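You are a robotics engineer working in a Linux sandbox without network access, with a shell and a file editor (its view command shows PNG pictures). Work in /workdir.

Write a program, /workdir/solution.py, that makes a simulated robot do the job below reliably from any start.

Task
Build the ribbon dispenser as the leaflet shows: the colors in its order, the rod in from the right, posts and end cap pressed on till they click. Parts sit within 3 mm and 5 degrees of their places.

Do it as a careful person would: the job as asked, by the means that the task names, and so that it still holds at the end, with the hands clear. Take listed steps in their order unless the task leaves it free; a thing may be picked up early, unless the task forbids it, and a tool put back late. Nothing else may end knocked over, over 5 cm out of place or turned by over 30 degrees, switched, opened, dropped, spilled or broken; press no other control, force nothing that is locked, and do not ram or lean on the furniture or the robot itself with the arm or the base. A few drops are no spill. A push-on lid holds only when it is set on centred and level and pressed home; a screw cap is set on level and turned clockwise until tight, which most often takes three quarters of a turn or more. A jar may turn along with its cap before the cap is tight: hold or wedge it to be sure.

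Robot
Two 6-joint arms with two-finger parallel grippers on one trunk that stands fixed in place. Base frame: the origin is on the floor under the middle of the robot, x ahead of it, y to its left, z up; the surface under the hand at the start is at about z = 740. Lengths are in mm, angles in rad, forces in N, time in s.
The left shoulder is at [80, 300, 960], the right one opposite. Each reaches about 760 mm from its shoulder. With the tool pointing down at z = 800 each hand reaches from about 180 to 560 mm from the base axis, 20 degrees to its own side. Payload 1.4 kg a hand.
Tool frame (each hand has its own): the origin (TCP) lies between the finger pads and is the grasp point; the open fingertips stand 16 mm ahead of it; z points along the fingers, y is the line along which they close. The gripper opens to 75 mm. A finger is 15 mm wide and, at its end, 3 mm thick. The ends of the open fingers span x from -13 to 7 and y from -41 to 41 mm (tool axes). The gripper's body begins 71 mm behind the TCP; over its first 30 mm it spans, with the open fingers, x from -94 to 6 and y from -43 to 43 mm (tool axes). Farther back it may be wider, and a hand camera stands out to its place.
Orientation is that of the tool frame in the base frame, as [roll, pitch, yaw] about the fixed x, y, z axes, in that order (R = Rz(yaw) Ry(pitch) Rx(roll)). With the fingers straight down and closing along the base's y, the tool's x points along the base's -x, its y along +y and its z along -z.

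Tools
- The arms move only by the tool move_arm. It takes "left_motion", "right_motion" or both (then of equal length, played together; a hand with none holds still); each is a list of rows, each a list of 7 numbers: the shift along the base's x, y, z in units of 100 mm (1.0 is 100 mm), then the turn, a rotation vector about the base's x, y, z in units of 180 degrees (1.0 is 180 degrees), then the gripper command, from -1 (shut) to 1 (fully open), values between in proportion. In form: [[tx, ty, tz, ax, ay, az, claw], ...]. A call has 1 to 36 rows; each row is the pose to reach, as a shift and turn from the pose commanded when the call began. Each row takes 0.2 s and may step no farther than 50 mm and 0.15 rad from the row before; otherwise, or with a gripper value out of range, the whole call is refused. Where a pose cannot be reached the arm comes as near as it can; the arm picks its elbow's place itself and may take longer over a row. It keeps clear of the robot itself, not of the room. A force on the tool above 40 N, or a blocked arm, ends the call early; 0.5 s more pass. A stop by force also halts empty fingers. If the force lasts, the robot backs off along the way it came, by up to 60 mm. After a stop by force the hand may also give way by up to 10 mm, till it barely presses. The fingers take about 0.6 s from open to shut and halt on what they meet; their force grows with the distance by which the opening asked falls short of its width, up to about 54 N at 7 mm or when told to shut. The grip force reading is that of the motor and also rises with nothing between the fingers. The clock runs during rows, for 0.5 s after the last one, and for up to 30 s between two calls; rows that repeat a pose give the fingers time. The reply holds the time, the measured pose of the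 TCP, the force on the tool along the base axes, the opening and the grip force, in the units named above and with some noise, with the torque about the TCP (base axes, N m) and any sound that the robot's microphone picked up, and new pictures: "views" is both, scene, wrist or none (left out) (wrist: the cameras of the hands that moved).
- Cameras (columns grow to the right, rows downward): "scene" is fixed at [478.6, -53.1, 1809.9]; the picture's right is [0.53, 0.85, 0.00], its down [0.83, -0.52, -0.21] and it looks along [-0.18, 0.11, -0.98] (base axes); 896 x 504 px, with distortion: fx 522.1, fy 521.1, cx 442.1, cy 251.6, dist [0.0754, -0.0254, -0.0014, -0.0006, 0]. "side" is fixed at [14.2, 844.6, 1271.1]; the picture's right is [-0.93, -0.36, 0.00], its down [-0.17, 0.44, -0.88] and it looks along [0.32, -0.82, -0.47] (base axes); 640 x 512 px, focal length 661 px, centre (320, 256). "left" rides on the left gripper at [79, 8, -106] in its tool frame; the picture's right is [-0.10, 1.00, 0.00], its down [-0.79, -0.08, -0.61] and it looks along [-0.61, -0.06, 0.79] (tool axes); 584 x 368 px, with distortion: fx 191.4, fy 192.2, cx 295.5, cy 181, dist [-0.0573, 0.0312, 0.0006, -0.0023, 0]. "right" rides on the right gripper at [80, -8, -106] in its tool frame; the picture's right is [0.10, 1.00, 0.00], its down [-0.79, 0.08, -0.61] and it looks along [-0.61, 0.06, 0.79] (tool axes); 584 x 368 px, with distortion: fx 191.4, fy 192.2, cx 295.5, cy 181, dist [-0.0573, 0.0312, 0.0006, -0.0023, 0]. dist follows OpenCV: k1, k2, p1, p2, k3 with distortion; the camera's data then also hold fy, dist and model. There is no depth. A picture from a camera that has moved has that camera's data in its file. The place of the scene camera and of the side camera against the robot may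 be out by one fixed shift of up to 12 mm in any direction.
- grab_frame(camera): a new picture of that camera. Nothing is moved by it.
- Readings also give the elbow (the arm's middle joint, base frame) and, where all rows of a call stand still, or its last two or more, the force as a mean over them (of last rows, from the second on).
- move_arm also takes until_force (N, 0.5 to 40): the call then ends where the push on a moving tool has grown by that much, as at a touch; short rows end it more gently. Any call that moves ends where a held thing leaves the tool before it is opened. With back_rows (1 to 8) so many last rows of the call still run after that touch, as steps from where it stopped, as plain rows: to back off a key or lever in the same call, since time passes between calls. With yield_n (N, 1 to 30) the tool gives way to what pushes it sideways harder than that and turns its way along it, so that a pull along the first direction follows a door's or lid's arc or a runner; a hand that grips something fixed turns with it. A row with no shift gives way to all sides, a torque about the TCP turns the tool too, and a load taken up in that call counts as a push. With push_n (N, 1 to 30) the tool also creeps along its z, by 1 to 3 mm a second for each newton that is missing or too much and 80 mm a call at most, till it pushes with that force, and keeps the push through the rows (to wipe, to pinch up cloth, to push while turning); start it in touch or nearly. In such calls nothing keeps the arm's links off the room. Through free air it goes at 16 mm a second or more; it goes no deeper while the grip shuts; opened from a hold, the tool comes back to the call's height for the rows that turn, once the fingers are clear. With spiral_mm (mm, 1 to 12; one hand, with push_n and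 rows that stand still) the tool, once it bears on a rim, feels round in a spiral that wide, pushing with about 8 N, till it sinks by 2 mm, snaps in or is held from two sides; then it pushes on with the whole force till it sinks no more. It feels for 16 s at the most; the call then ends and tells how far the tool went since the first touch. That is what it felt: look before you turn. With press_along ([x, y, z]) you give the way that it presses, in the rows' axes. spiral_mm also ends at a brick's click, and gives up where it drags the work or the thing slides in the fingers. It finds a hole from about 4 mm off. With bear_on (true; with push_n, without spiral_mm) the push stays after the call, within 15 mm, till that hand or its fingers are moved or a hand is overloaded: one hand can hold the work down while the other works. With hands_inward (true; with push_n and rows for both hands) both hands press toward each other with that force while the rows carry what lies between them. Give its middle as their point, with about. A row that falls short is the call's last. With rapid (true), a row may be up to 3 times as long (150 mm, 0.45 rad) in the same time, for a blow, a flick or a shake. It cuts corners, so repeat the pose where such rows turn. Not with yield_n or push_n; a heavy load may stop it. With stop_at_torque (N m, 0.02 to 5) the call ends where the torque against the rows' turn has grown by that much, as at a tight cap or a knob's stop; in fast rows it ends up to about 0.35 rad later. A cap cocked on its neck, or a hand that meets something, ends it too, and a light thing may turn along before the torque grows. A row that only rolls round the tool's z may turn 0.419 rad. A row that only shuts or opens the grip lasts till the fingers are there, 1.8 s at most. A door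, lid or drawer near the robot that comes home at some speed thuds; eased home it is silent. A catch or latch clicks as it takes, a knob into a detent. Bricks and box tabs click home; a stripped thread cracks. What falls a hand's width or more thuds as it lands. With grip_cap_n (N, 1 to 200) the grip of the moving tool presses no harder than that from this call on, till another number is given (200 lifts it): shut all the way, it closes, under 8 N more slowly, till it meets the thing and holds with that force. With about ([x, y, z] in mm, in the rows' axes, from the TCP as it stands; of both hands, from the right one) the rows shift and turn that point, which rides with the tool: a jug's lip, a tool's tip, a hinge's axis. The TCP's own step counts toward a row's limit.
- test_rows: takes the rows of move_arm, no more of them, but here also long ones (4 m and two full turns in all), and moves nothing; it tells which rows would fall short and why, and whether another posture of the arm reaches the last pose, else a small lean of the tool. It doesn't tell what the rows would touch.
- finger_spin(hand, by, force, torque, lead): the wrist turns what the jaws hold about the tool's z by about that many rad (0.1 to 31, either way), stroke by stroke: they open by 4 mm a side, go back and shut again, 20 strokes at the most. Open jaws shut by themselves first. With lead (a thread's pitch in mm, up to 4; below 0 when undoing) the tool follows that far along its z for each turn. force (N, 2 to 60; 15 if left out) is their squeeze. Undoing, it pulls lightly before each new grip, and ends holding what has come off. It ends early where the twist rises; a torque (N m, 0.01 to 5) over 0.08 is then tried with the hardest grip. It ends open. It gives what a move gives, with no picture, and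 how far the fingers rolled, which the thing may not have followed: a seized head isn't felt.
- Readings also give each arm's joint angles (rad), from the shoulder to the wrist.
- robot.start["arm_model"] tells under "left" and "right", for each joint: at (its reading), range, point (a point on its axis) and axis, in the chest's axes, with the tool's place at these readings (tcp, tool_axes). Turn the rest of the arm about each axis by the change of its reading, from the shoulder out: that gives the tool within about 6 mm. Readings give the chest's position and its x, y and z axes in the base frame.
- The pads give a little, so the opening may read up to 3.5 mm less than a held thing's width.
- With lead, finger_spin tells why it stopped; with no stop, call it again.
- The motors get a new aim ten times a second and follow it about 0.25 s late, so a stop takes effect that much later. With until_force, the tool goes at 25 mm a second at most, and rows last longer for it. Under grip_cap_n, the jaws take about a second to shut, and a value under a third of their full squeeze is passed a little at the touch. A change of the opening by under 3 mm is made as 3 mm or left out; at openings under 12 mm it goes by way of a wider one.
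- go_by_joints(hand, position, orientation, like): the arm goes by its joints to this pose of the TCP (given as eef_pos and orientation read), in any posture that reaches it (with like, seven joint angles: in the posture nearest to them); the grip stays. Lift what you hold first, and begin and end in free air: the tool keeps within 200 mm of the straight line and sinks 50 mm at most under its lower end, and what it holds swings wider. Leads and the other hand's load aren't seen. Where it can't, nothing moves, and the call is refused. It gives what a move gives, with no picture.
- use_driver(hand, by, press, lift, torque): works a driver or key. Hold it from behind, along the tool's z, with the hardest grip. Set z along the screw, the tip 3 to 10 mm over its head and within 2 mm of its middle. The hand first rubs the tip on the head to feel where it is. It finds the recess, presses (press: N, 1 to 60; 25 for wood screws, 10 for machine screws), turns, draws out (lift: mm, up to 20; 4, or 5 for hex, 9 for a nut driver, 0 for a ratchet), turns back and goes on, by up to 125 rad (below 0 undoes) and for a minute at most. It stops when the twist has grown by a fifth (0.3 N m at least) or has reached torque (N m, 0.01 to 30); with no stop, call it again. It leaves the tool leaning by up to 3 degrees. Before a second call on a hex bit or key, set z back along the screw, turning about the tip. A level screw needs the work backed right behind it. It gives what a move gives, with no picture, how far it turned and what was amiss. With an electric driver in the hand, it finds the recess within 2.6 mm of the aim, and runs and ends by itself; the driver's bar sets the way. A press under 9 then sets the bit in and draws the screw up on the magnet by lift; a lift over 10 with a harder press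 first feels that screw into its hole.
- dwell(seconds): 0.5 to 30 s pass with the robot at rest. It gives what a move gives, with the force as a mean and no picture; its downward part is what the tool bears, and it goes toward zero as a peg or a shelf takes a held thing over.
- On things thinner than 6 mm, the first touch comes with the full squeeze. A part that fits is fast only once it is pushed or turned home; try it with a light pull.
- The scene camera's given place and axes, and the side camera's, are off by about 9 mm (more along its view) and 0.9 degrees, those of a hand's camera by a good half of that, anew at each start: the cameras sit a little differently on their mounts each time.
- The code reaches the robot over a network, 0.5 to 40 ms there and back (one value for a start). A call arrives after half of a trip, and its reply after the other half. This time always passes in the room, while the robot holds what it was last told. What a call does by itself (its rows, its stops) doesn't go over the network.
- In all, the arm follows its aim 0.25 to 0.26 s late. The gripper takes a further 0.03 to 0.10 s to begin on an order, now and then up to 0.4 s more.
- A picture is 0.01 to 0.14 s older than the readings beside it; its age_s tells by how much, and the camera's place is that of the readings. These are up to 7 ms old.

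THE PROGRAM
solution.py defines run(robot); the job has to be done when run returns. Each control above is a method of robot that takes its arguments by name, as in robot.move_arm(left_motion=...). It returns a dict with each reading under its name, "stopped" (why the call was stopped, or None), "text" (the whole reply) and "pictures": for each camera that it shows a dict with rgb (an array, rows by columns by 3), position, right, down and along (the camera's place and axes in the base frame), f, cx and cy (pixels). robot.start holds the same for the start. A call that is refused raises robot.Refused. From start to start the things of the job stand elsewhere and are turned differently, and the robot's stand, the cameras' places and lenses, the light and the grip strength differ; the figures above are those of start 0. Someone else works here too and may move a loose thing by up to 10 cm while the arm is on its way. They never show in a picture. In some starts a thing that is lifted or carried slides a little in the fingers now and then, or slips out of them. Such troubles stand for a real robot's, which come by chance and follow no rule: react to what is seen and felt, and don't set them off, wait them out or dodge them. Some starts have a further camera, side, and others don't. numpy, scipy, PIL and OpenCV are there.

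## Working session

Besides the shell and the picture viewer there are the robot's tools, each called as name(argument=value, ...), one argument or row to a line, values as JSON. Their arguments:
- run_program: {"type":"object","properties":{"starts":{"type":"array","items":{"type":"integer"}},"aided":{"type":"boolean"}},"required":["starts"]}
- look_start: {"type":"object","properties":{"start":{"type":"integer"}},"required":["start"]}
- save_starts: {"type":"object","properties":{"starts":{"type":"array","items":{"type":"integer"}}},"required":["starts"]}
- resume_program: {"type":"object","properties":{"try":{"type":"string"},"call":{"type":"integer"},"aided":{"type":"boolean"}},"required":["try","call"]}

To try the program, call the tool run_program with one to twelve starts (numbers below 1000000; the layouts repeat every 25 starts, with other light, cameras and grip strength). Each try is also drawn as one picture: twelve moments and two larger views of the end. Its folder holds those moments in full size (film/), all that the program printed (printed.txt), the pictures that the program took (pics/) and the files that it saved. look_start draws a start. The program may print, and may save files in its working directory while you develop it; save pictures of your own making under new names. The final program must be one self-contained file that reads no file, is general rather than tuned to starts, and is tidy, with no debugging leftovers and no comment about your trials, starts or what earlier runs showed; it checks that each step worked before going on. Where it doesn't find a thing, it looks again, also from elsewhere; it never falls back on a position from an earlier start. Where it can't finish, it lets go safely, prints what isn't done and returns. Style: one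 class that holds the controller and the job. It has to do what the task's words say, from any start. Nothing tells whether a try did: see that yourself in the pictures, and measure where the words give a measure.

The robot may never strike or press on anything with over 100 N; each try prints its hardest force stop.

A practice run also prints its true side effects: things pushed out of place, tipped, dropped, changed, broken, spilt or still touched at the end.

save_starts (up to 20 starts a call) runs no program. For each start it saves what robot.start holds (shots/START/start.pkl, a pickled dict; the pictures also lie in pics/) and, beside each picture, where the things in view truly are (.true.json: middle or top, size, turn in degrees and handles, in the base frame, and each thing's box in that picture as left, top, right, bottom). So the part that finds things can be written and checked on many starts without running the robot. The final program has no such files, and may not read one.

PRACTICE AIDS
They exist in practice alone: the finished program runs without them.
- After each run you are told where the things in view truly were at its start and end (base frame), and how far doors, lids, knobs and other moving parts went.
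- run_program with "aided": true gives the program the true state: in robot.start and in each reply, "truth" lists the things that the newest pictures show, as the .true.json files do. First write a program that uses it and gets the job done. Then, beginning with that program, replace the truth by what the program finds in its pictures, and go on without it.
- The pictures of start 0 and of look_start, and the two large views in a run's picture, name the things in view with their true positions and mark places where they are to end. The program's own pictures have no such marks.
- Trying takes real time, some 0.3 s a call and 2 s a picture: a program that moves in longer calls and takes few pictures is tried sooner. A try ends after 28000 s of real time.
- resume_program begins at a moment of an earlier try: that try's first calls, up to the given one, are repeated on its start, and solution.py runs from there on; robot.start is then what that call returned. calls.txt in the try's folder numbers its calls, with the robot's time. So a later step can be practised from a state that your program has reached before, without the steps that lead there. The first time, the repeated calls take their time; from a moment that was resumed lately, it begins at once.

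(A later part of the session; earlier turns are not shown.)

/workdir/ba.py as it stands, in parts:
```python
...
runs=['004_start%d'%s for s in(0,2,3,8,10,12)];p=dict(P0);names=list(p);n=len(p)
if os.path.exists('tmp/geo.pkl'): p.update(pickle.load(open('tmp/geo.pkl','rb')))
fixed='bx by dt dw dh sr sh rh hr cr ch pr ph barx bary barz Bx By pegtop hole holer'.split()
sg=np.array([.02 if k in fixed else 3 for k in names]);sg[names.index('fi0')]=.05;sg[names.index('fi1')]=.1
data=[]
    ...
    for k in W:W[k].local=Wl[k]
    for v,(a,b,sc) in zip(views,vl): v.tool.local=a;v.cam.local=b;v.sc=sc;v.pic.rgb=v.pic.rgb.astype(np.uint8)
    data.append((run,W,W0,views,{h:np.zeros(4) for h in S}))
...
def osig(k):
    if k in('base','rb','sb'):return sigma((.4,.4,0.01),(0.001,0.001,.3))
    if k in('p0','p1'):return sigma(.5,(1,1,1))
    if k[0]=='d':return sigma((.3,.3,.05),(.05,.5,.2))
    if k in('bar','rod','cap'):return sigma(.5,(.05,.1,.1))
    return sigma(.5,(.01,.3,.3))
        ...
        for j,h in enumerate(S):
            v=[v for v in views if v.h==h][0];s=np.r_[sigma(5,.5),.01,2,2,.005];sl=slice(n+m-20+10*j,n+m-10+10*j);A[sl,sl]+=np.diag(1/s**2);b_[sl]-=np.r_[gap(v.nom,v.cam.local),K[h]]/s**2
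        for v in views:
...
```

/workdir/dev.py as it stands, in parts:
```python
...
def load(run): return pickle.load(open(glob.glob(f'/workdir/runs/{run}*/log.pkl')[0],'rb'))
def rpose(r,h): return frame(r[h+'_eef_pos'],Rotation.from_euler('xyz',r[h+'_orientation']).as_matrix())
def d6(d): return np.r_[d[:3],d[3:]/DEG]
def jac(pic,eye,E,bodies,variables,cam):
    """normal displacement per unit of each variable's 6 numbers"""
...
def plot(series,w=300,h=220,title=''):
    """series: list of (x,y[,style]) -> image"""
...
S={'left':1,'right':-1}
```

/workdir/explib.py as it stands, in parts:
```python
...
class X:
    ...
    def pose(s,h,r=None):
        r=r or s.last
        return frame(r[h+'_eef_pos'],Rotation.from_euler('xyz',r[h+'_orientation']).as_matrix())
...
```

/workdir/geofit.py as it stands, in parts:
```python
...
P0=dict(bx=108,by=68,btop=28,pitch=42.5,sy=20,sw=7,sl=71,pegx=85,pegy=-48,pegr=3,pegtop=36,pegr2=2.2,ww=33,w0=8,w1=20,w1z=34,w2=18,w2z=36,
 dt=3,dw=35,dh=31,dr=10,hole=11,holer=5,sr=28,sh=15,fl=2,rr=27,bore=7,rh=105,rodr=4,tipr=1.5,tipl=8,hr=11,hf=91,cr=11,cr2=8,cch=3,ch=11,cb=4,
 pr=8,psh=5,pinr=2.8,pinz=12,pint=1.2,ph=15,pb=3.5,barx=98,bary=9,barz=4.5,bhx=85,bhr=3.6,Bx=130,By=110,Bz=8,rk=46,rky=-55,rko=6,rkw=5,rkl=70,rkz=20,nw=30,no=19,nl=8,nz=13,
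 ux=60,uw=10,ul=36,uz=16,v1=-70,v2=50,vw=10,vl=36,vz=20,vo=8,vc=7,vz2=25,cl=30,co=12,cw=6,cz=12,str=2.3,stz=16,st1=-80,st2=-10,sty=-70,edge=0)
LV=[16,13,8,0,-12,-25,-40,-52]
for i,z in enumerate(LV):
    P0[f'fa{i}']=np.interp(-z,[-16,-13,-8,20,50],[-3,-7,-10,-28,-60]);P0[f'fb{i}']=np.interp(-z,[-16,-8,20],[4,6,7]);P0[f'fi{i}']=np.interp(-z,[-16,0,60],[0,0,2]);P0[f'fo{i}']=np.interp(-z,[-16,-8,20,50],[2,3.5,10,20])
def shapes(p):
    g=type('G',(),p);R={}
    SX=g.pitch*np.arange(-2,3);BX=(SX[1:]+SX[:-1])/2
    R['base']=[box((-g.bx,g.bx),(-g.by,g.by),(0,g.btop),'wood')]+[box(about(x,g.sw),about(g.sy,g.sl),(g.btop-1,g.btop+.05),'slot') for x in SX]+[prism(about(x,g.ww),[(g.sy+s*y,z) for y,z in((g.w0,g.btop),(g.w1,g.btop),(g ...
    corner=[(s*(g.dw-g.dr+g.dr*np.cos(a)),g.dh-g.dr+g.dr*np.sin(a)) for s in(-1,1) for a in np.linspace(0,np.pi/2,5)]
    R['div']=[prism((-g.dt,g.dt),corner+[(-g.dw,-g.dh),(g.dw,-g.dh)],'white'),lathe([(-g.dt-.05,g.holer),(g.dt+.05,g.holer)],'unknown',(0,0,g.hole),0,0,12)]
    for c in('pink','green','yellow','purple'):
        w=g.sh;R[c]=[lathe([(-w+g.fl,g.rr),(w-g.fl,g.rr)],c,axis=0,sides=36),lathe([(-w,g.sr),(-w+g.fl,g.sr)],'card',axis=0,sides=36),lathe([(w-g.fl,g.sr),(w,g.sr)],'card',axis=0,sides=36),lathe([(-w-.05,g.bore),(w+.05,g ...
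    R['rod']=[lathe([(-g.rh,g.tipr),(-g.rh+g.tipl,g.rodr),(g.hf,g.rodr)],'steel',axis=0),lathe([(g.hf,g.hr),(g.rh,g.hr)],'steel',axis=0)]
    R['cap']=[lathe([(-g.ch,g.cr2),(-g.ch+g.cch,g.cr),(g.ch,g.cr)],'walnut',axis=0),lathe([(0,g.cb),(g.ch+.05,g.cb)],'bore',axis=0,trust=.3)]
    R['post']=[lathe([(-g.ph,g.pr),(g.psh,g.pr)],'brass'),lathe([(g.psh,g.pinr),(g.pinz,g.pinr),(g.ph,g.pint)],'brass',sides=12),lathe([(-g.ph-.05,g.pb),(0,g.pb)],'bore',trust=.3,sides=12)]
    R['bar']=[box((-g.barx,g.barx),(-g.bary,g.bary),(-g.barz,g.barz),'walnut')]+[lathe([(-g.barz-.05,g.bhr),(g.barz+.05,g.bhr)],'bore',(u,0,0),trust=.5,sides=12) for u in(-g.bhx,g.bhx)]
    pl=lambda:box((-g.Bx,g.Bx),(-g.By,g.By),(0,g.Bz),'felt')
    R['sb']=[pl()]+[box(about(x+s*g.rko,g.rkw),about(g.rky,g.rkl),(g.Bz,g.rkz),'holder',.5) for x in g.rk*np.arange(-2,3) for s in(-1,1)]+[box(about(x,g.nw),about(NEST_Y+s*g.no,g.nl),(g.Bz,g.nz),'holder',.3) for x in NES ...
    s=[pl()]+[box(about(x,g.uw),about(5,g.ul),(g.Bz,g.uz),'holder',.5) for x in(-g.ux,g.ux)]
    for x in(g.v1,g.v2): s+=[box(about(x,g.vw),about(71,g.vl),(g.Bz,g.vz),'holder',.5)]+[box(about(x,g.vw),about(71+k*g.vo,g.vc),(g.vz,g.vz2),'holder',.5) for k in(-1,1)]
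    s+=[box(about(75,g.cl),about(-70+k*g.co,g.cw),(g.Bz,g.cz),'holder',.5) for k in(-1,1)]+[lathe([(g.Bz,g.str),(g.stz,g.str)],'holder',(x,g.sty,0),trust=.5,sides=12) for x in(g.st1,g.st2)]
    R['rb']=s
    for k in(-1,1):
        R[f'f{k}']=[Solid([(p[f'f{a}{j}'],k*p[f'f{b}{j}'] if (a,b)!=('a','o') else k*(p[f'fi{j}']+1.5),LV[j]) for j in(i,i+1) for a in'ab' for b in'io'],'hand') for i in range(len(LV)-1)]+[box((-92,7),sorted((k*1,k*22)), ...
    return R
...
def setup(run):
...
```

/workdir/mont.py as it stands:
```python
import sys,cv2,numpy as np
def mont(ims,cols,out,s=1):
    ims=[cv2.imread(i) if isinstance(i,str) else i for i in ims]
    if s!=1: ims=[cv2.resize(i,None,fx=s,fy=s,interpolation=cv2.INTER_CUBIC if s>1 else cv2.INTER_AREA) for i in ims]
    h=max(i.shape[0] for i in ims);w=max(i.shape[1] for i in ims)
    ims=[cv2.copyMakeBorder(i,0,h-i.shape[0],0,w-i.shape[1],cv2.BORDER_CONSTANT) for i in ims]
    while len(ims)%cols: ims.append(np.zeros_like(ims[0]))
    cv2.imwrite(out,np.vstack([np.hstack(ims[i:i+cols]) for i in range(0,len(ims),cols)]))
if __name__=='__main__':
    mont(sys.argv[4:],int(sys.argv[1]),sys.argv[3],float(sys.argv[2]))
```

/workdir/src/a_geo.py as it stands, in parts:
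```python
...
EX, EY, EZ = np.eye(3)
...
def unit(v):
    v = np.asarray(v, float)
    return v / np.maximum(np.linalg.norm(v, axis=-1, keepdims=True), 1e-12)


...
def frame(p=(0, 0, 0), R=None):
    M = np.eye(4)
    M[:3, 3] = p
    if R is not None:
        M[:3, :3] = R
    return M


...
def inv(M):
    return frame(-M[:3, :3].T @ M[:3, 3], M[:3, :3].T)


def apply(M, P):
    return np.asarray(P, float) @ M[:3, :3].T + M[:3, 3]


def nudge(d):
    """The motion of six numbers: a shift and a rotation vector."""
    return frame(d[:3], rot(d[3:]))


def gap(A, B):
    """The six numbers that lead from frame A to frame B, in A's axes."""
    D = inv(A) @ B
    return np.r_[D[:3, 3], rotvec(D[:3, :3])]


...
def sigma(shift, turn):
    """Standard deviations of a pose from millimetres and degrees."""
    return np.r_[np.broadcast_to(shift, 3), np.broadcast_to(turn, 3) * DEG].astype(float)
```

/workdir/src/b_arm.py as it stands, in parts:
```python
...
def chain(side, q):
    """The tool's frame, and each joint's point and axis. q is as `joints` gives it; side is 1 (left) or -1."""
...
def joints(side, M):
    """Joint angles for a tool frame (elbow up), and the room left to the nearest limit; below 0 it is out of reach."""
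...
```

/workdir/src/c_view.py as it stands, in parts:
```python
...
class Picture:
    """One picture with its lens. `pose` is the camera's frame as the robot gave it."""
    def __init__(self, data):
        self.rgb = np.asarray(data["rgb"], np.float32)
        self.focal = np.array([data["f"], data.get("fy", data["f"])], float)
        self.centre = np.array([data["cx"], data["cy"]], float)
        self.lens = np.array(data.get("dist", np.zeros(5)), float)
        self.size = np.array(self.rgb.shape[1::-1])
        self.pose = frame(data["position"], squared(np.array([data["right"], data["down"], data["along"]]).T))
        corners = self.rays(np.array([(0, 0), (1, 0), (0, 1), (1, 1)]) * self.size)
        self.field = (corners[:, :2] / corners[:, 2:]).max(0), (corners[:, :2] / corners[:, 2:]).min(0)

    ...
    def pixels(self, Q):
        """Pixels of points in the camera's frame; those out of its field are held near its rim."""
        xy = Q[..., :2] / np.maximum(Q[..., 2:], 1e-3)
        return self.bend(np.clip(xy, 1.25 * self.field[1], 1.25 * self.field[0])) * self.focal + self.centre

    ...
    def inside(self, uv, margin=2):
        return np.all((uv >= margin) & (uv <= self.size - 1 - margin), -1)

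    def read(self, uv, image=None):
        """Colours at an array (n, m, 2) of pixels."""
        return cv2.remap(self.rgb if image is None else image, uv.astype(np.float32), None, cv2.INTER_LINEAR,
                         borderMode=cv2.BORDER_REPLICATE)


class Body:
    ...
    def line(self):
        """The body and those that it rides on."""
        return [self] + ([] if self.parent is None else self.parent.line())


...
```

```bash
cd /workdir && cat > t4.py <<'EOF'
from dev import *
from scipy.optimize import least_squares
D=pickle.load(open('tmp/armdata.pkl','rb'))
def torque(M,P,A):
    cs=[(P[1]+P[2])/2,(P[2]+P[3])/2,P[3],apply(M,[-44,0,-110])];ms=[1.2,1.0,.4,1.0];first=[1,2,2,5]
    return np.array([sum(m*9.81e-3*np.cross(c-P[j],-EZ)@A[j] for c,m,f in zip(cs,ms,first) if j<=f) for j in range(6)])
def model(side,p,v):
    q=v['qq']+p[6:12]+p[12:18]*v['tq']+p[18:24]*v['dir'];o=np.array([60,300*side,960.])
    return frame(o)@nudge(p[24:30])@frame(-o)@chain(side,q)[0]
mean=np.r_[np.zeros(6),0,.006,0,0,0,0, 0,.0006,.0005,.0087,.0146,0, -.00215,0,0,-.0006,-.0007,-.0006, 0,0,0,0,-.0146,0]
sd=np.r_[sigma(8,.6),.01,.015,.015,.06,.03,.03, 1e-6,.001,.002,.005,.005,1e-6, np.full(6,.001), 15,5,5,.004,.008,.002]
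out=[];res=[]
for run,h,V in D:
    for v in V: v['tq']=torque(*chain(S[h],v['qq']));v['L']=np.linalg.cholesky(np.linalg.inv(v['H']*.3+np.diag(sigma(.3,.07)**2))).T
    nom=V[0]['nom']
    def f(x):
        p=mean+x*sd
        return np.r_[np.concatenate([v['L']@gap(model(S[h],p,v),v['cam']@inv(nom@nudge(p[:6]))) for v in V]),x]
    r=least_squares(f,np.zeros(30),loss='soft_l1',f_scale=1.5);p=mean+r.x*sd;C=np.linalg.inv(r.jac.T@r.jac)
    fm=inv(V[0]['tool'])@V[0]['cam'];km=nom@nudge(p[:6])
    g=gap(np.eye(4),km@inv(fm))
    print(run,h[0],'kin mount',d6(p[:6]),'+-',d6(np.sqrt(np.diag(C))[:6]*sd[:6]),'finger frame in tool',d6(g));out.append(np.r_[p,g])
    res+=[gap(model(S[h],p,v),v['cam']@inv(km)) for v in V]
out=np.array(out);print(d6(out[:,:6].mean(0)),d6(out[:,:6].std(0)));print('g',d6(out[:,30:].mean(0)),d6(out[:,30:].std(0)))
for a in range(6,30,6): 
    sc=np.r_[1,1,1,1000,1000,1000] if a==24 else 1000
    print(out[:,a:a+6].mean(0)*sc,out[:,a:a+6].std(0)*sc)
print(d6(1.48*np.median(np.abs(res),0)))
X=np.c_[out[:,6:12],np.ones(len(out))]
for k in range(24,30):
    for cols in ([3,6],[0,4,6],[1,2,3,6]):
        c=np.linalg.lstsq(X[:,cols],out[:,k],rcond=None)[0];print(k,cols,c,(out[:,k]-X[:,cols]@c).std())
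    if k==26:break
EOF
python3 t4.py
```

```text
004_start0 l kin mount [-0.86  4.86  2.51 -0.61 -0.21  0.14] +- [1.23 0.28 0.29 0.03 0.36 0.47] finger frame in tool [ 0.13  0.06  7.41 -0.14 -0.01 -0.48]
004_start0 r kin mount [ 8.07  2.21 -7.11 -0.27 -0.27 -0.21] +- [1.31 0.31 0.34 0.03 0.36 0.46] finger frame in tool [ 0.56  0.22  7.67 -0.04  0.2   0.2 ]
004_start2 l kin mount [ -1.55   1.94 -14.13   0.26  -0.35  -0.03] +- [1.35 0.22 0.31 0.03 0.36 0.47] finger frame in tool [ 0.17  0.29  7.71 -0.11  0.34 -0.  ]
004_start2 r kin mount [ 3.83  2.96 -2.86  0.17  0.25  0.36] +- [1.35 0.26 0.32 0.03 0.38 0.49] finger frame in tool [ 0.74  0.49  7.79 -0.05  0.25  0.42]
004_start3 l kin mount [ 3.14  2.31  4.46 -0.14 -0.07  0.02] +- [1.18 0.28 0.29 0.03 0.35 0.45] finger frame in tool [ 0.72 -0.06  8.1  -0.05  0.36 -0.05]
004_start3 r kin mount [ 2.9   8.13  7.65 -0.48  0.01  0.08] +- [1.13 0.35 0.39 0.03 0.35 0.45] finger frame in tool [ 0.85 -0.53  6.65 -0.02  0.03 -0.02]
004_start8 l kin mount [ 4.62  0.61 -1.07  0.16  0.    0.14] +- [1.26 0.28 0.36 0.03 0.35 0.46] finger frame in tool [ 0.96  0.84  7.37 -0.06  0.11  1.06]
004_start8 r kin mount [ 2.59  0.81 -0.55  0.04  0.23  0.47] +- [1.42 0.24 0.33 0.03 0.4  0.52] finger frame in tool [ 0.32  0.46  7.78 -0.15  0.17  0.37]
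004_start10 l kin mount [  4.71   0.64 -17.13  -0.02  -0.13  -0.44] +- [1.44 0.3  0.31 0.03 0.38 0.49] finger frame in tool [ 0.74  0.01  5.91  0.03 -0.1   0.19]
004_start10 r kin mount [-3.17  5.06  0.58 -0.35 -0.59 -0.07] +- [1.32 0.4  0.48 0.04 0.39 0.49] finger frame in tool [ 1.2  -0.43  7.5   0.02 -0.38  0.08]
004_start12 l kin mount [-6.14 -0.26  5.76 -0.24 -0.28 -0.01] +- [1.21 0.3  0.33 0.03 0.35 0.46] finger frame in tool [ 0.75 -0.07  7.54  0.1   0.03  0.1 ]
004_start12 r kin mount [ 3.47  0.84  3.82 -0.16  0.71  0.11] +- [1.38 0.31 0.32 0.03 0.4  0.51] finger frame in tool [ 0.42 -0.16  8.16  0.08  0.16 -0.02]
[ 1.8   2.51 -1.51 -0.14 -0.06  0.05] [3.79 2.32 7.41 0.26 0.32 0.23]
g [ 0.63  0.09  7.46 -0.03  0.1   0.15] [0.31 0.37 0.6  0.08 0.2  0.35]
[ 1.65  5.28 -2.83 19.72 -7.38 16.05] [ 5.02  7.62  8.23 43.79 16.37 26.78]
[ 0.    0.68  0.44  8.75 15.14  0.  ] [0.   0.47 0.61 2.65 1.87 0.  ]
[-2.1  -0.31 -0.13 -0.5  -0.52 -0.61] [0.26 0.44 0.49 0.63 0.63 0.28]
[  3.96  -0.24  -2.63  -0.05 -14.16   0.05] [8.7  2.2  3.69 2.15 3.72 0.18]
[0.33 0.38 0.24 0.08 0.09 0.07]
24 [3, 6] [192.53   0.17] 2.1654578929811543
24 [0, 4, 6] [-1928.72  -487.47     3.55] 7.996213349104231
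24 [1, 2, 3, 6] [160.59 304.34 249.    -0.93] 0.6040263707514744
25 [3, 6] [-3.45 -0.17] 2.196937241981511
25 [0, 4, 6] [-557.73 -233.32   -1.04] 1.6066789631072855
25 [1, 2, 3, 6] [272.76  56.98  40.6   -2.32] 1.7762129328058487
26 [3, 6] [-75.55  -1.15] 1.6447144733630896
26 [0, 4, 6] [-65.49 -46.98  -2.87] 3.664118877470381
26 [1, 2, 3, 6] [188.61 171.8  -30.15  -2.55] 0.9054191339353047
```

```bash
cd /workdir
cat >> t4.py <<'EOF'
pickle.dump({(run,h):V[0]['nom']@nudge(o[:6]) for (run,h,V),o in zip(D,out)},open('tmp/km.pkl','wb'))
EOF
python3 t4.py >/dev/null
python3 - <<'EOF'
s=open('/workdir/src/c_view.py').read()
s=s.replace('self.centre = np.array([data["cx"], data["cy"]], float)','self.centre = np.array([data["cx"], data["cy"]], float) - 0.5')
open('/workdir/src/c_view.py','w').write(s)
s=open('/workdir/geofit.py').read()
s=s.replace("LV=[16,13,8,0,-12,-25,-40,-52]","LV=[16,14,10,4,-5,-18,-32,-45]\nP0.update(sz=26,hz=8)")
s=s.replace("np.interp(-z,[-16,-13,-8,20,50],[-3,-7,-10,-28,-60])","np.interp(-z,[-16,-7.5,4.5,17.5,32.5,44.5],[-4,-10.4,-21,-31.4,-47.4,-60])").replace("np.interp(-z,[-16,-8,20,50],[2,3.5,10,20])","np.interp(-z,[-16,-7.5,4.5,17.5,32.5,44.5],[3,4.5,6.5,9.3,16,21])")
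s=s.replace("(g.btop-1,g.btop+.05),'slot')","(g.btop-1,g.btop+.05),'slot')").replace("(-70,-53),'hand',0)","(-63,-46),'hand',0)")
open('/workdir/geofit.py','w').write(s)
s=open('/workdir/ba.py').read()
s=s.replace("if os.path.exists('tmp/geo.pkl'): p.update(pickle.load(open('tmp/geo.pkl','rb')))","p.update({k:v for k,v in pickle.load(open('tmp/geo.pkl','rb')).items() if not(len(sys.argv)>2 and k[0]=='f' and k!='fl')});KM=pickle.load(open('tmp/km.pkl','rb'))")
s=s.replace("v.tool.local=a;v.cam.local=b;","v.nom=KM[run,v.h];v.cam.local=v.nom.copy() if len(sys.argv)>2 else b;v.tool.local=a@b@inv(v.cam.local);")
s=s.replace("s=np.r_[sigma(5,.5),.01,2,2,.005]","s=np.r_[sigma(.3,.1),.0001,.01,.01,.0001]")
open('/workdir/ba.py','w').write(s)
EOF
cp tmp/geo.pkl tmp/geo0.pkl; python3 ba.py "(4,3,2,2)" reset
```

```text
0 4 rms 0.558 0.727 fingers 0.747 0.655
1 3 rms 0.434 0.715 fingers 0.432 0.71
2 2 rms 0.359 0.651 fingers 0.358 0.649
3 2 rms 0.355 0.653 fingers 0.36 0.649
btop=24.61 pitch=42.08 sy=19.99 sw=6.84 sl=71.17 pegx=84.23 pegy=-48.21 pegr=2.69 pegr2=1.58 ww=34.96 w0=11.34 w1=23.10 w1z=31.65 w2=22.01 w2z=33.72 dr=12.52 fl=1.60 rr=26.59 bore=7.20 rodr=3.00 tipr=0.91 tipl=5.79 hf=88.95 cr2=8.18 cch=3.78 cb=4.40 psh=3.99 pinr=4.24 pinz=7.57 pint=1.06 pb=4.43 bhx=84.22 bhr=3.44 Bz=6.20 rk=46.15 rky=-54.98 rko=6.52 rkw=5.68 rkl=69.93 rkz=18.74 nw=36.29 no=17.69 nl=9.11 nz=16.36 ux=60.30 uw=9.43 ul=39.59 uz=15.18 v1=-70.29 v2=50.38 vw=9.65 vl=38.98 vz=18.58 vo=7.83 vc=8.81 vz2=23.72 cl=29.57 co=12.12 cw=5.84 cz=10.78 str=2.21 stz=15.41 st1=-80.21 st2=-9.95 sty=-70.01 edge=0.00 sz=26.00 hz=8.00 fa0=4.70 fb0=4.28 fi0=0.10 fo0=3.24 fa1=-4.48 fb1=5.47 fi1=0.11 fo1=2.73 fa2=-6.49 fb2=5.38 fi2=-0.34 fo2=3.58 fa3=-12.52 fb3=5.61 fi3=-0.22 fo3=4.62 fa4=-20.37 fb4=5.32 fi4=-0.01 fo4=6.16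 fa5=-31.14 fb5=6.71 fi5=0.67 fo5=8.60 fa6=-42.38 fb6=5.99 fi6=1.23 fo6=15.39 fa7=-60.00 fb7=6.34 fi7=1.37 fo7=20.52
004_start0 left [ 0.07  0.26 -0.6  -0.1  -0.06  0.17] [-0. -0. -0.  0.]
004_start0 right [-0.1   0.23 -0.68 -0.09 -0.03 -0.11] [-0. -0. -0. -0.]
004_start2 left [-0.06  0.23 -0.83 -0.1  -0.02 -0.06] [-0. -0.  0. -0.]
004_start2 right [-0.08  0.39 -0.62 -0.11  0.02 -0.17] [-0. -0.  0. -0.]
004_start3 left [-0.06  0.62 -1.03 -0.2  -0.01 -0.02] [-0. -0. -0. -0.]
004_start3 right [ 0.19  0.14 -0.03 -0.    0.01 -0.03] [-0. -0.  0. -0.]
004_start8 left [-0.42  0.52 -0.23 -0.14 -0.03 -0.36] [-0.  0. -0. -0.]
004_start8 right [-0.14  0.29 -0.87 -0.09 -0.02 -0.25] [-0. -0.  0. -0.]
004_start10 left [ 0.16  0.17  0.23  0.    0.1  -0.01] [-0. -0.  0. -0.]
004_start10 right [ 0.07  1.04 -0.27 -0.16  0.02 -0.06] [-0.  0. -0. -0.]
004_start12 left [ 0.11  0.49 -0.58 -0.1   0.02  0.08] [-0. -0.  0. -0.]
004_start12 right [ 0.11  0.67 -0.88 -0.2   0.04  0.03] [-0. -0. -0. -0.]
{'d0': array([-0.02, -0.1 , -0.  ]), 'd1': array([ 0.08, -0.01, -0.02]), 'd2': array([ 0.14,  0.02, -0.01]), 'd3': array([ 0.19,  0.05, -0.02]), 'd4': array([ 0.25, -0.01, -0.02]), 'yellow': array([-0.05, -0.93, -0.85]), 'purple': array([ 0.08, -0.82, -0.94]), 'pink': array([ 0.13, -0.85, -0.9 ]), 'green': array([ 0.43, -0.77, -0.9 ]), 'rod': array([ 0.  ,  0.31, -0.43]), 'bar': array([ 0.09,  0.25, -1.19]), 'cap': array([ 0.24, -0.55, -1.05])}
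```

```bash
cd /workdir && sed -i "s/fixed='bx by dt dw dh/fixed='Bz bx by dh/; s/Bx By pegtop/pegtop/; s/return sigma((.3,.3,.05),(.05,.5,.2))/return sigma((.3,.3,1),(.05,.5,.2))/" ba.py && sed -i "s/if k in('base','rb','sb'):return sigma((.4,.4,0.01)/if k in('base','rb','sb'):return sigma((.4,.4,0.01)/" ba.py && python3 ba.py "(3,2,2,2)" | grep -v 004_
```

```text
0 3 rms 0.426 0.717 fingers 0.423 0.71
1 2 rms 0.358 0.652 fingers 0.361 0.646
2 2 rms 0.355 0.653 fingers 0.365 0.617
3 2 rms 0.353 0.653 fingers 0.366 0.623
btop=25.26 pitch=42.10 sy=20.00 sw=6.83 sl=71.19 pegx=84.29 pegy=-48.24 pegr=2.72 pegr2=1.68 ww=35.11 w0=11.28 w1=23.08 w1z=33.41 w2=22.94 w2z=34.07 dt=3.03 dw=35.01 dr=11.69 fl=1.67 rr=26.61 bore=7.25 rodr=3.00 tipr=0.87 tipl=5.96 hf=88.88 cr2=8.15 cch=3.97 cb=4.35 psh=3.85 pinr=4.65 pinz=7.36 pint=0.99 pb=4.81 bhx=84.21 bhr=3.44 Bx=129.66 By=109.64 rk=46.16 rky=-54.87 rko=6.64 rkw=5.88 rkl=69.91 rkz=19.30 nw=36.51 no=17.64 nl=9.69 nz=17.36 ux=60.23 uw=9.62 ul=39.60 uz=16.09 v1=-70.28 v2=50.24 vw=9.78 vl=39.08 vz=19.55 vo=7.79 vc=8.82 vz2=24.74 cl=29.72 co=12.12 cw=5.95 cz=11.50 str=2.23 stz=16.32 st1=-80.25 st2=-10.11 sty=-69.87 edge=0.00 sz=26.00 hz=8.00 fa0=6.28 fb0=8.17 fi0=0.04 fo0=2.33 fa1=-3.25 fb1=5.15 fi1=0.15 fo1=2.82 fa2=-5.91 fb2=5.58 fi2=-0.44 fo2=3.37 fa3=-12.12 fb3=5.66 fi3=-0.25 fo3=4.49 fa4=-20.06 fb4=5.30 fi4=-0.05 fo4=6.12 fa5=-30.90 fb5=6.91 fi5=0.65 fo5=8.26 fa6=-42.96 fb6=6.12 fi6=1.37 fo6=15.12 fa7=-60.00 fb7=6.42 fi7=1.19 fo7=20.31
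{'d0': array([-0.05, -0.04, -0.04]), 'd1': array([-0.  ,  0.06, -0.35]), 'd2': array([ 0.11,  0.1 , -0.32]), 'd3': array([ 0.19,  0.14, -0.37]), 'd4': array([ 0.27,  0.09, -0.33]), 'yellow': array([-0.1 , -0.86, -0.18]), 'purple': array([-0.  , -0.69, -0.36]), 'pink': array([ 0.12, -0.72, -0.32]), 'green': array([ 0.41, -0.61, -0.34]), 'rod': array([-0.07,  0.4 ,  0.54]), 'bar': array([ 0.02,  0.35, -0.28]), 'cap': array([ 0.13, -0.48, -0.14])}
```

```bash
cd /workdir && cat > t5.py <<'EOF'
from dev import *
ims=[]
for run in ['004_start0','004_start3']:
  L=load(run)
  for h in S:
    X=[];Y=[];T=[];F=[]
    for tag,r in L:
        if 'cmd' not in r or h+'_eef_pos' not in r: continue
        M=rpose(r,h);q=joints(S[h],M)[0];qc=joints(S[h],r['cmd'][h])[0]
        if abs(qc-q).max()>.1: continue
        _,P,A=chain(S[h],q)
        tau=np.cross(A,(M[:3,3]-P)/1000)@np.array(r[h+'_contact_force'])+A@np.array(r[h+'_torque'])
        X.append(qc-q);Y.append(tau);T.append(tag)
    X=np.array(X);Y=np.array(Y);f=np.array([t[0]=='f' for t in T])
    print(run,h,[np.round(np.polyfit(X[f,j],Y[f,j],1),2) for j in range(6)])
    ims+=[plot([(X[f,j]*1000,Y[f,j],'.'),(X[~f,j]*1000,Y[~f,j],'.')],260,190,f'{h} j{j+1}') for j in range(6)]
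mont(ims,6,'tmp/a.png')
print(L[5][1]['text'])
EOF
rm -f tmp/a.png; python3 t5.py
```

```text
Traceback (most recent call last):
  File "/workdir/t5.py", line 14, in <module>
    X=np.array(X);Y=np.array(Y);f=np.array([t[0]=='f' for t in T])
                                            ~^^^
IndexError: string index out of range
```

View /workdir/tmp/a.png

```text
The path /workdir/tmp/a.png does not exist. Please provide a valid path.
```

```bash
cd /workdir && sed -i "s/t\[0\]=='f'/t[:1]=='f'/" t5.py && python3 t5.py
```

```text
004_start0 left [array([-16.48,   0.03]), array([9.45, 0.05]), array([-31.99,  -0.02]), array([27.95, -0.04]), array([-1.68, -0.01]), array([ 1.2, -0. ])]
004_start0 right [array([-18.93,   0.01]), array([6.86, 0.04]), array([-30.33,  -0.  ]), array([32.19, -0.04]), array([-3.24,  0.04]), array([-5.07, -0.  ])]
004_start3 left [array([-4.92,  0.  ]), array([4.6 , 0.04]), array([-24.16,  -0.13]), array([ 9.19, -0.06]), array([-1.3 ,  0.01]), array([ 2.69, -0.  ])]
004_start3 right [array([-10.12,  -0.01]), array([7.02, 0.03]), array([-25.85,  -0.02]), array([23.25, -0.01]), array([-3.82, -0.03]), array([-4.5 , -0.01])]
time_s: 5.0
left_eef_pos: [379.5, 41.0, 861.0]
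left_orientation: [-3.14, 0.262, 3.137]
left_contact_force: [-1.0, 0.1, 0.2]
left_torque: [-0.01, -0.01, 0.02]
left_grip_width: 74.9
left_grip_force: 0.1
left_joint angles: [0.681, 0.543, 0.0, 1.595, 0.798, 1.731, 0.66]
left_elbow: [180.8, 202.0, 1186.0]
right_eef_pos: [271.1, -300.3, 949.8]
right_orientation: [3.14, -0.007, 3.14]
right_contact_force: [0.6, 0.0, -0.8]
right_torque: [0.01, 0.03, -0.03]
right_grip_width: 74.9
right_grip_force: 0.1
right_joint angles: [-0.003, -0.049, 0.0, 1.995, 1.203, 1.569, -0.002]
right_elbow: [67.0, -300.1, 1223.9]
left joints allow a turn about the tool's z of: [2.793, -1.396]
chest position: [-0.1, 0.2, 959.8]
chest axes: [[1.0, 0.0, 0.0], [0.0, 1.0, 0.0], [0.0, 0.0, 1.0]]
```

View /workdir/tmp/a.png

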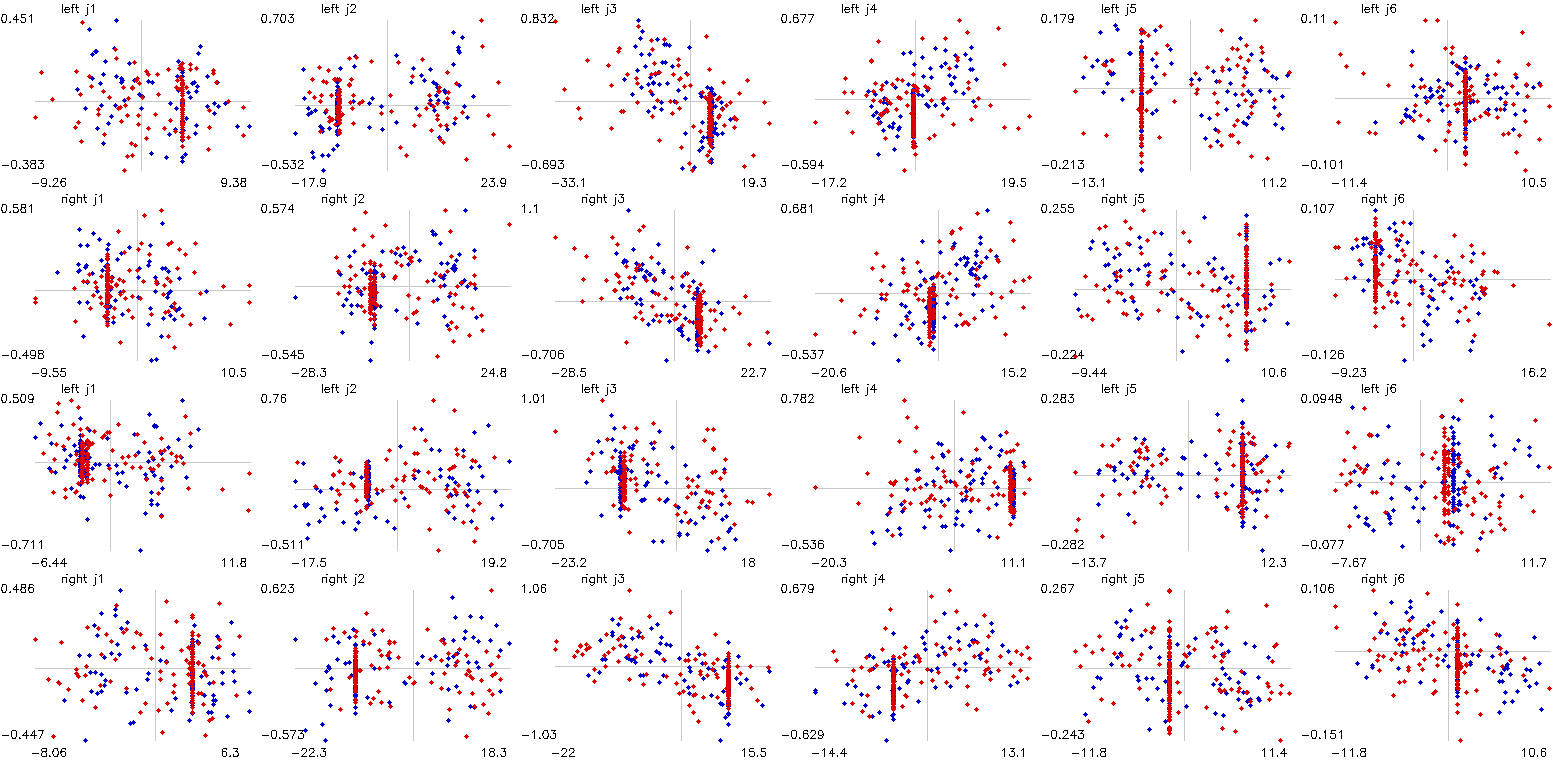

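```bash
cd /workdir && cat > t6.py <<'EOF'
from geofit import *
p=dict(P0);p.update(pickle.load(open('tmp/geo.pkl','rb')))
C=[];Cb=[]
for run in ['004_start%d'%s for s in(0,2,3,8,12)]:
    W,views=setup(run);Wl,vl=pickle.load(open(f'tmp/init_{run}.pkl','rb'))
    for k in W:W[k].local=Wl[k]
    for v,(a,b,sc) in zip(views,vl):
        if sc<.4: continue
        eye=a@b
        for k,sg in(('d0',-1),('d4',1)):
            M=W[k].pose;e=apply(inv(M),eye[:3,3]);d=np.linalg.norm(e)
            y,z=np.meshgrid(np.arange(-40,40,.25),np.arange(36,-36,-.25));P=np.stack([np.full(y.shape,3.*sg),y,z],-1)
            uv=v.pic.pixels(apply(inv(eye)@M,P))
            if e[0]*sg>0 and v.pic.inside(uv).all():
                im=cv2.remap(v.pic.rgb,uv.astype(np.float32),None,cv2.INTER_CUBIC).clip(0,255).astype(np.uint8)[...,::-1].copy()
                for zz in(0,10,20,31): cv2.line(im,(0,int((36-zz)*4)),(30,int((36-zz)*4)),(0,0,255))
                C.append((e[0]*sg/d**3,im))
C.sort(key=lambda c:-c[0]);mont([c[1] for c in C[:15]],5,'tmp/a.png')
EOF
rm -f tmp/a.png; python3 t6.py
```

```text
(no output)
```

View /workdir/tmp/a.png

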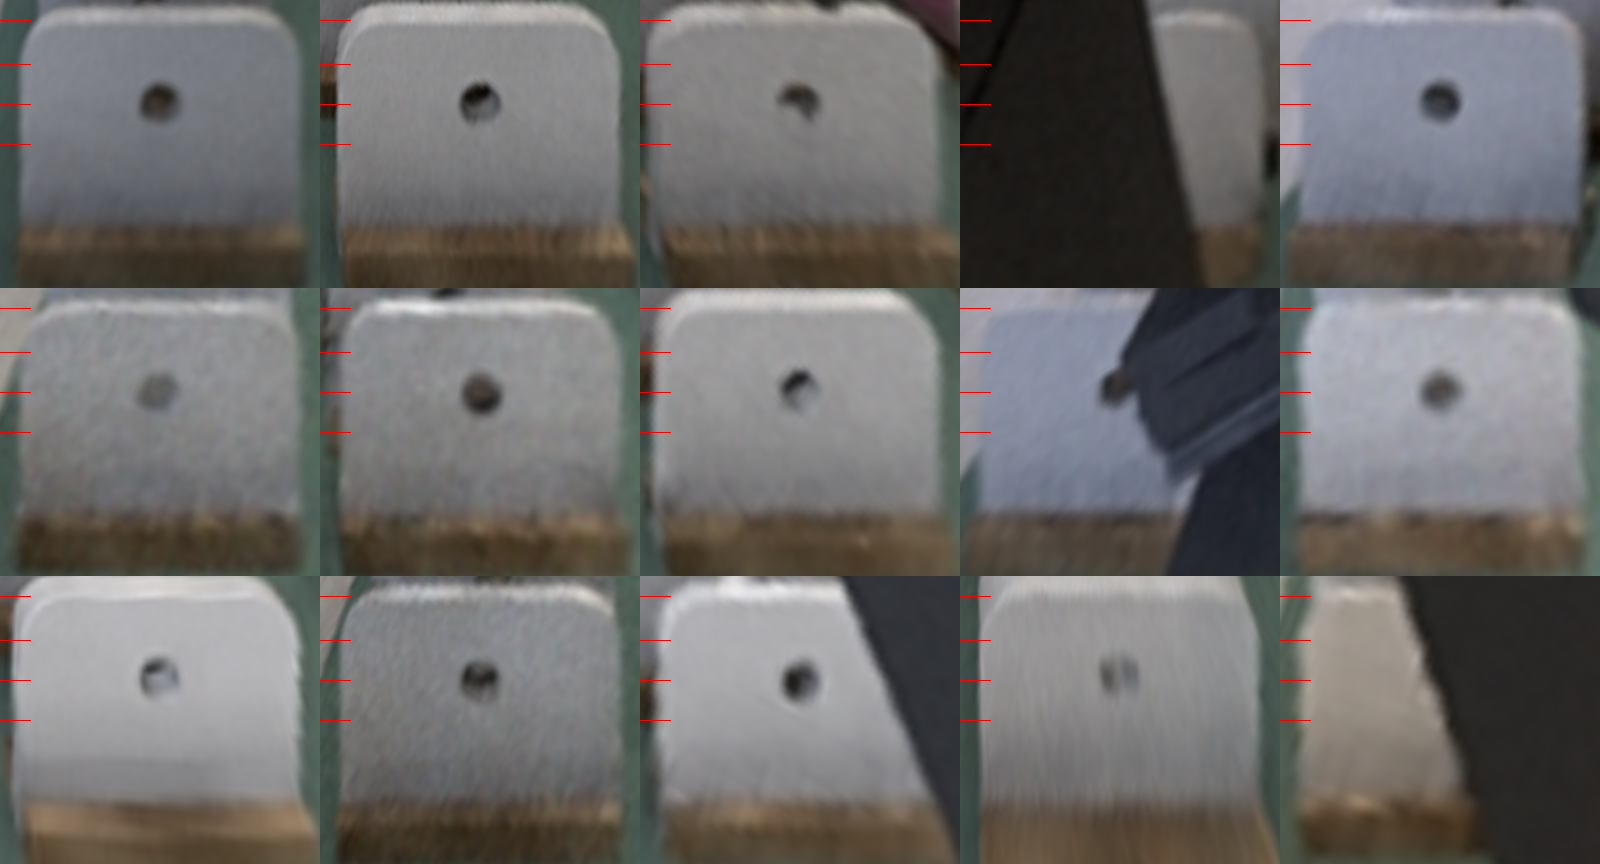

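```bash
cd /workdir && cat > t7.py <<'EOF'
from dev import *
C=[]
for s in range(40):
    r=pickle.load(open(f'shots/{s}/start.pkl','rb'))
    if 'side' not in r['pictures']: continue
    pic=Picture(r['pictures']['side'])
    for h in S:
        M=rpose(r,h);e=apply(inv(M),pic.pose[:3,3]);d=unit(e-[0,0,-100])
        for ax in (0,1):
            u,z=np.meshgrid(np.arange(-150,150,.6),np.arange(-270,40,.6));P=np.stack([u,0*u,z] if ax else [0*u+60,u,z],-1)
            uv=pic.pixels(apply(inv(pic.pose)@M,P))
            im=cv2.remap(pic.rgb,uv.astype(np.float32),None,cv2.INTER_CUBIC).clip(0,255);im=(255*(im/255)**.6).astype(np.uint8)[...,::-1].copy()
            for k in range(-250,151,50):
                for j in range(-150,151,50): cv2.circle(im,(int((j+150)/.6),int((k+270)/.6)),2,(0,0,255) if k or j else (0,255,0),-1)
            if pic.inside(uv).mean()>.8: C.append((ax,abs(d[ax]),im,s,h))
A=sorted([c for c in C if c[0]==1],key=lambda c:-c[1])[:4];B=sorted([c for c in C if c[0]==0],key=lambda c:-c[1])[:2]
print([(c[1].round(2),c[3],c[4]) for c in A+B]);mont([c[2] for c in A+B],3,'tmp/a.png')
EOF
rm -f tmp/a.png; python3 t7.py
```

```text
[(np.float64(0.99), 18, 'right'), (np.float64(0.99), 5, 'right'), (np.float64(0.99), 33, 'right'), (np.float64(0.99), 17, 'right'), (np.float64(0.98), 4, 'left'), (np.float64(0.96), 12, 'left')]
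```

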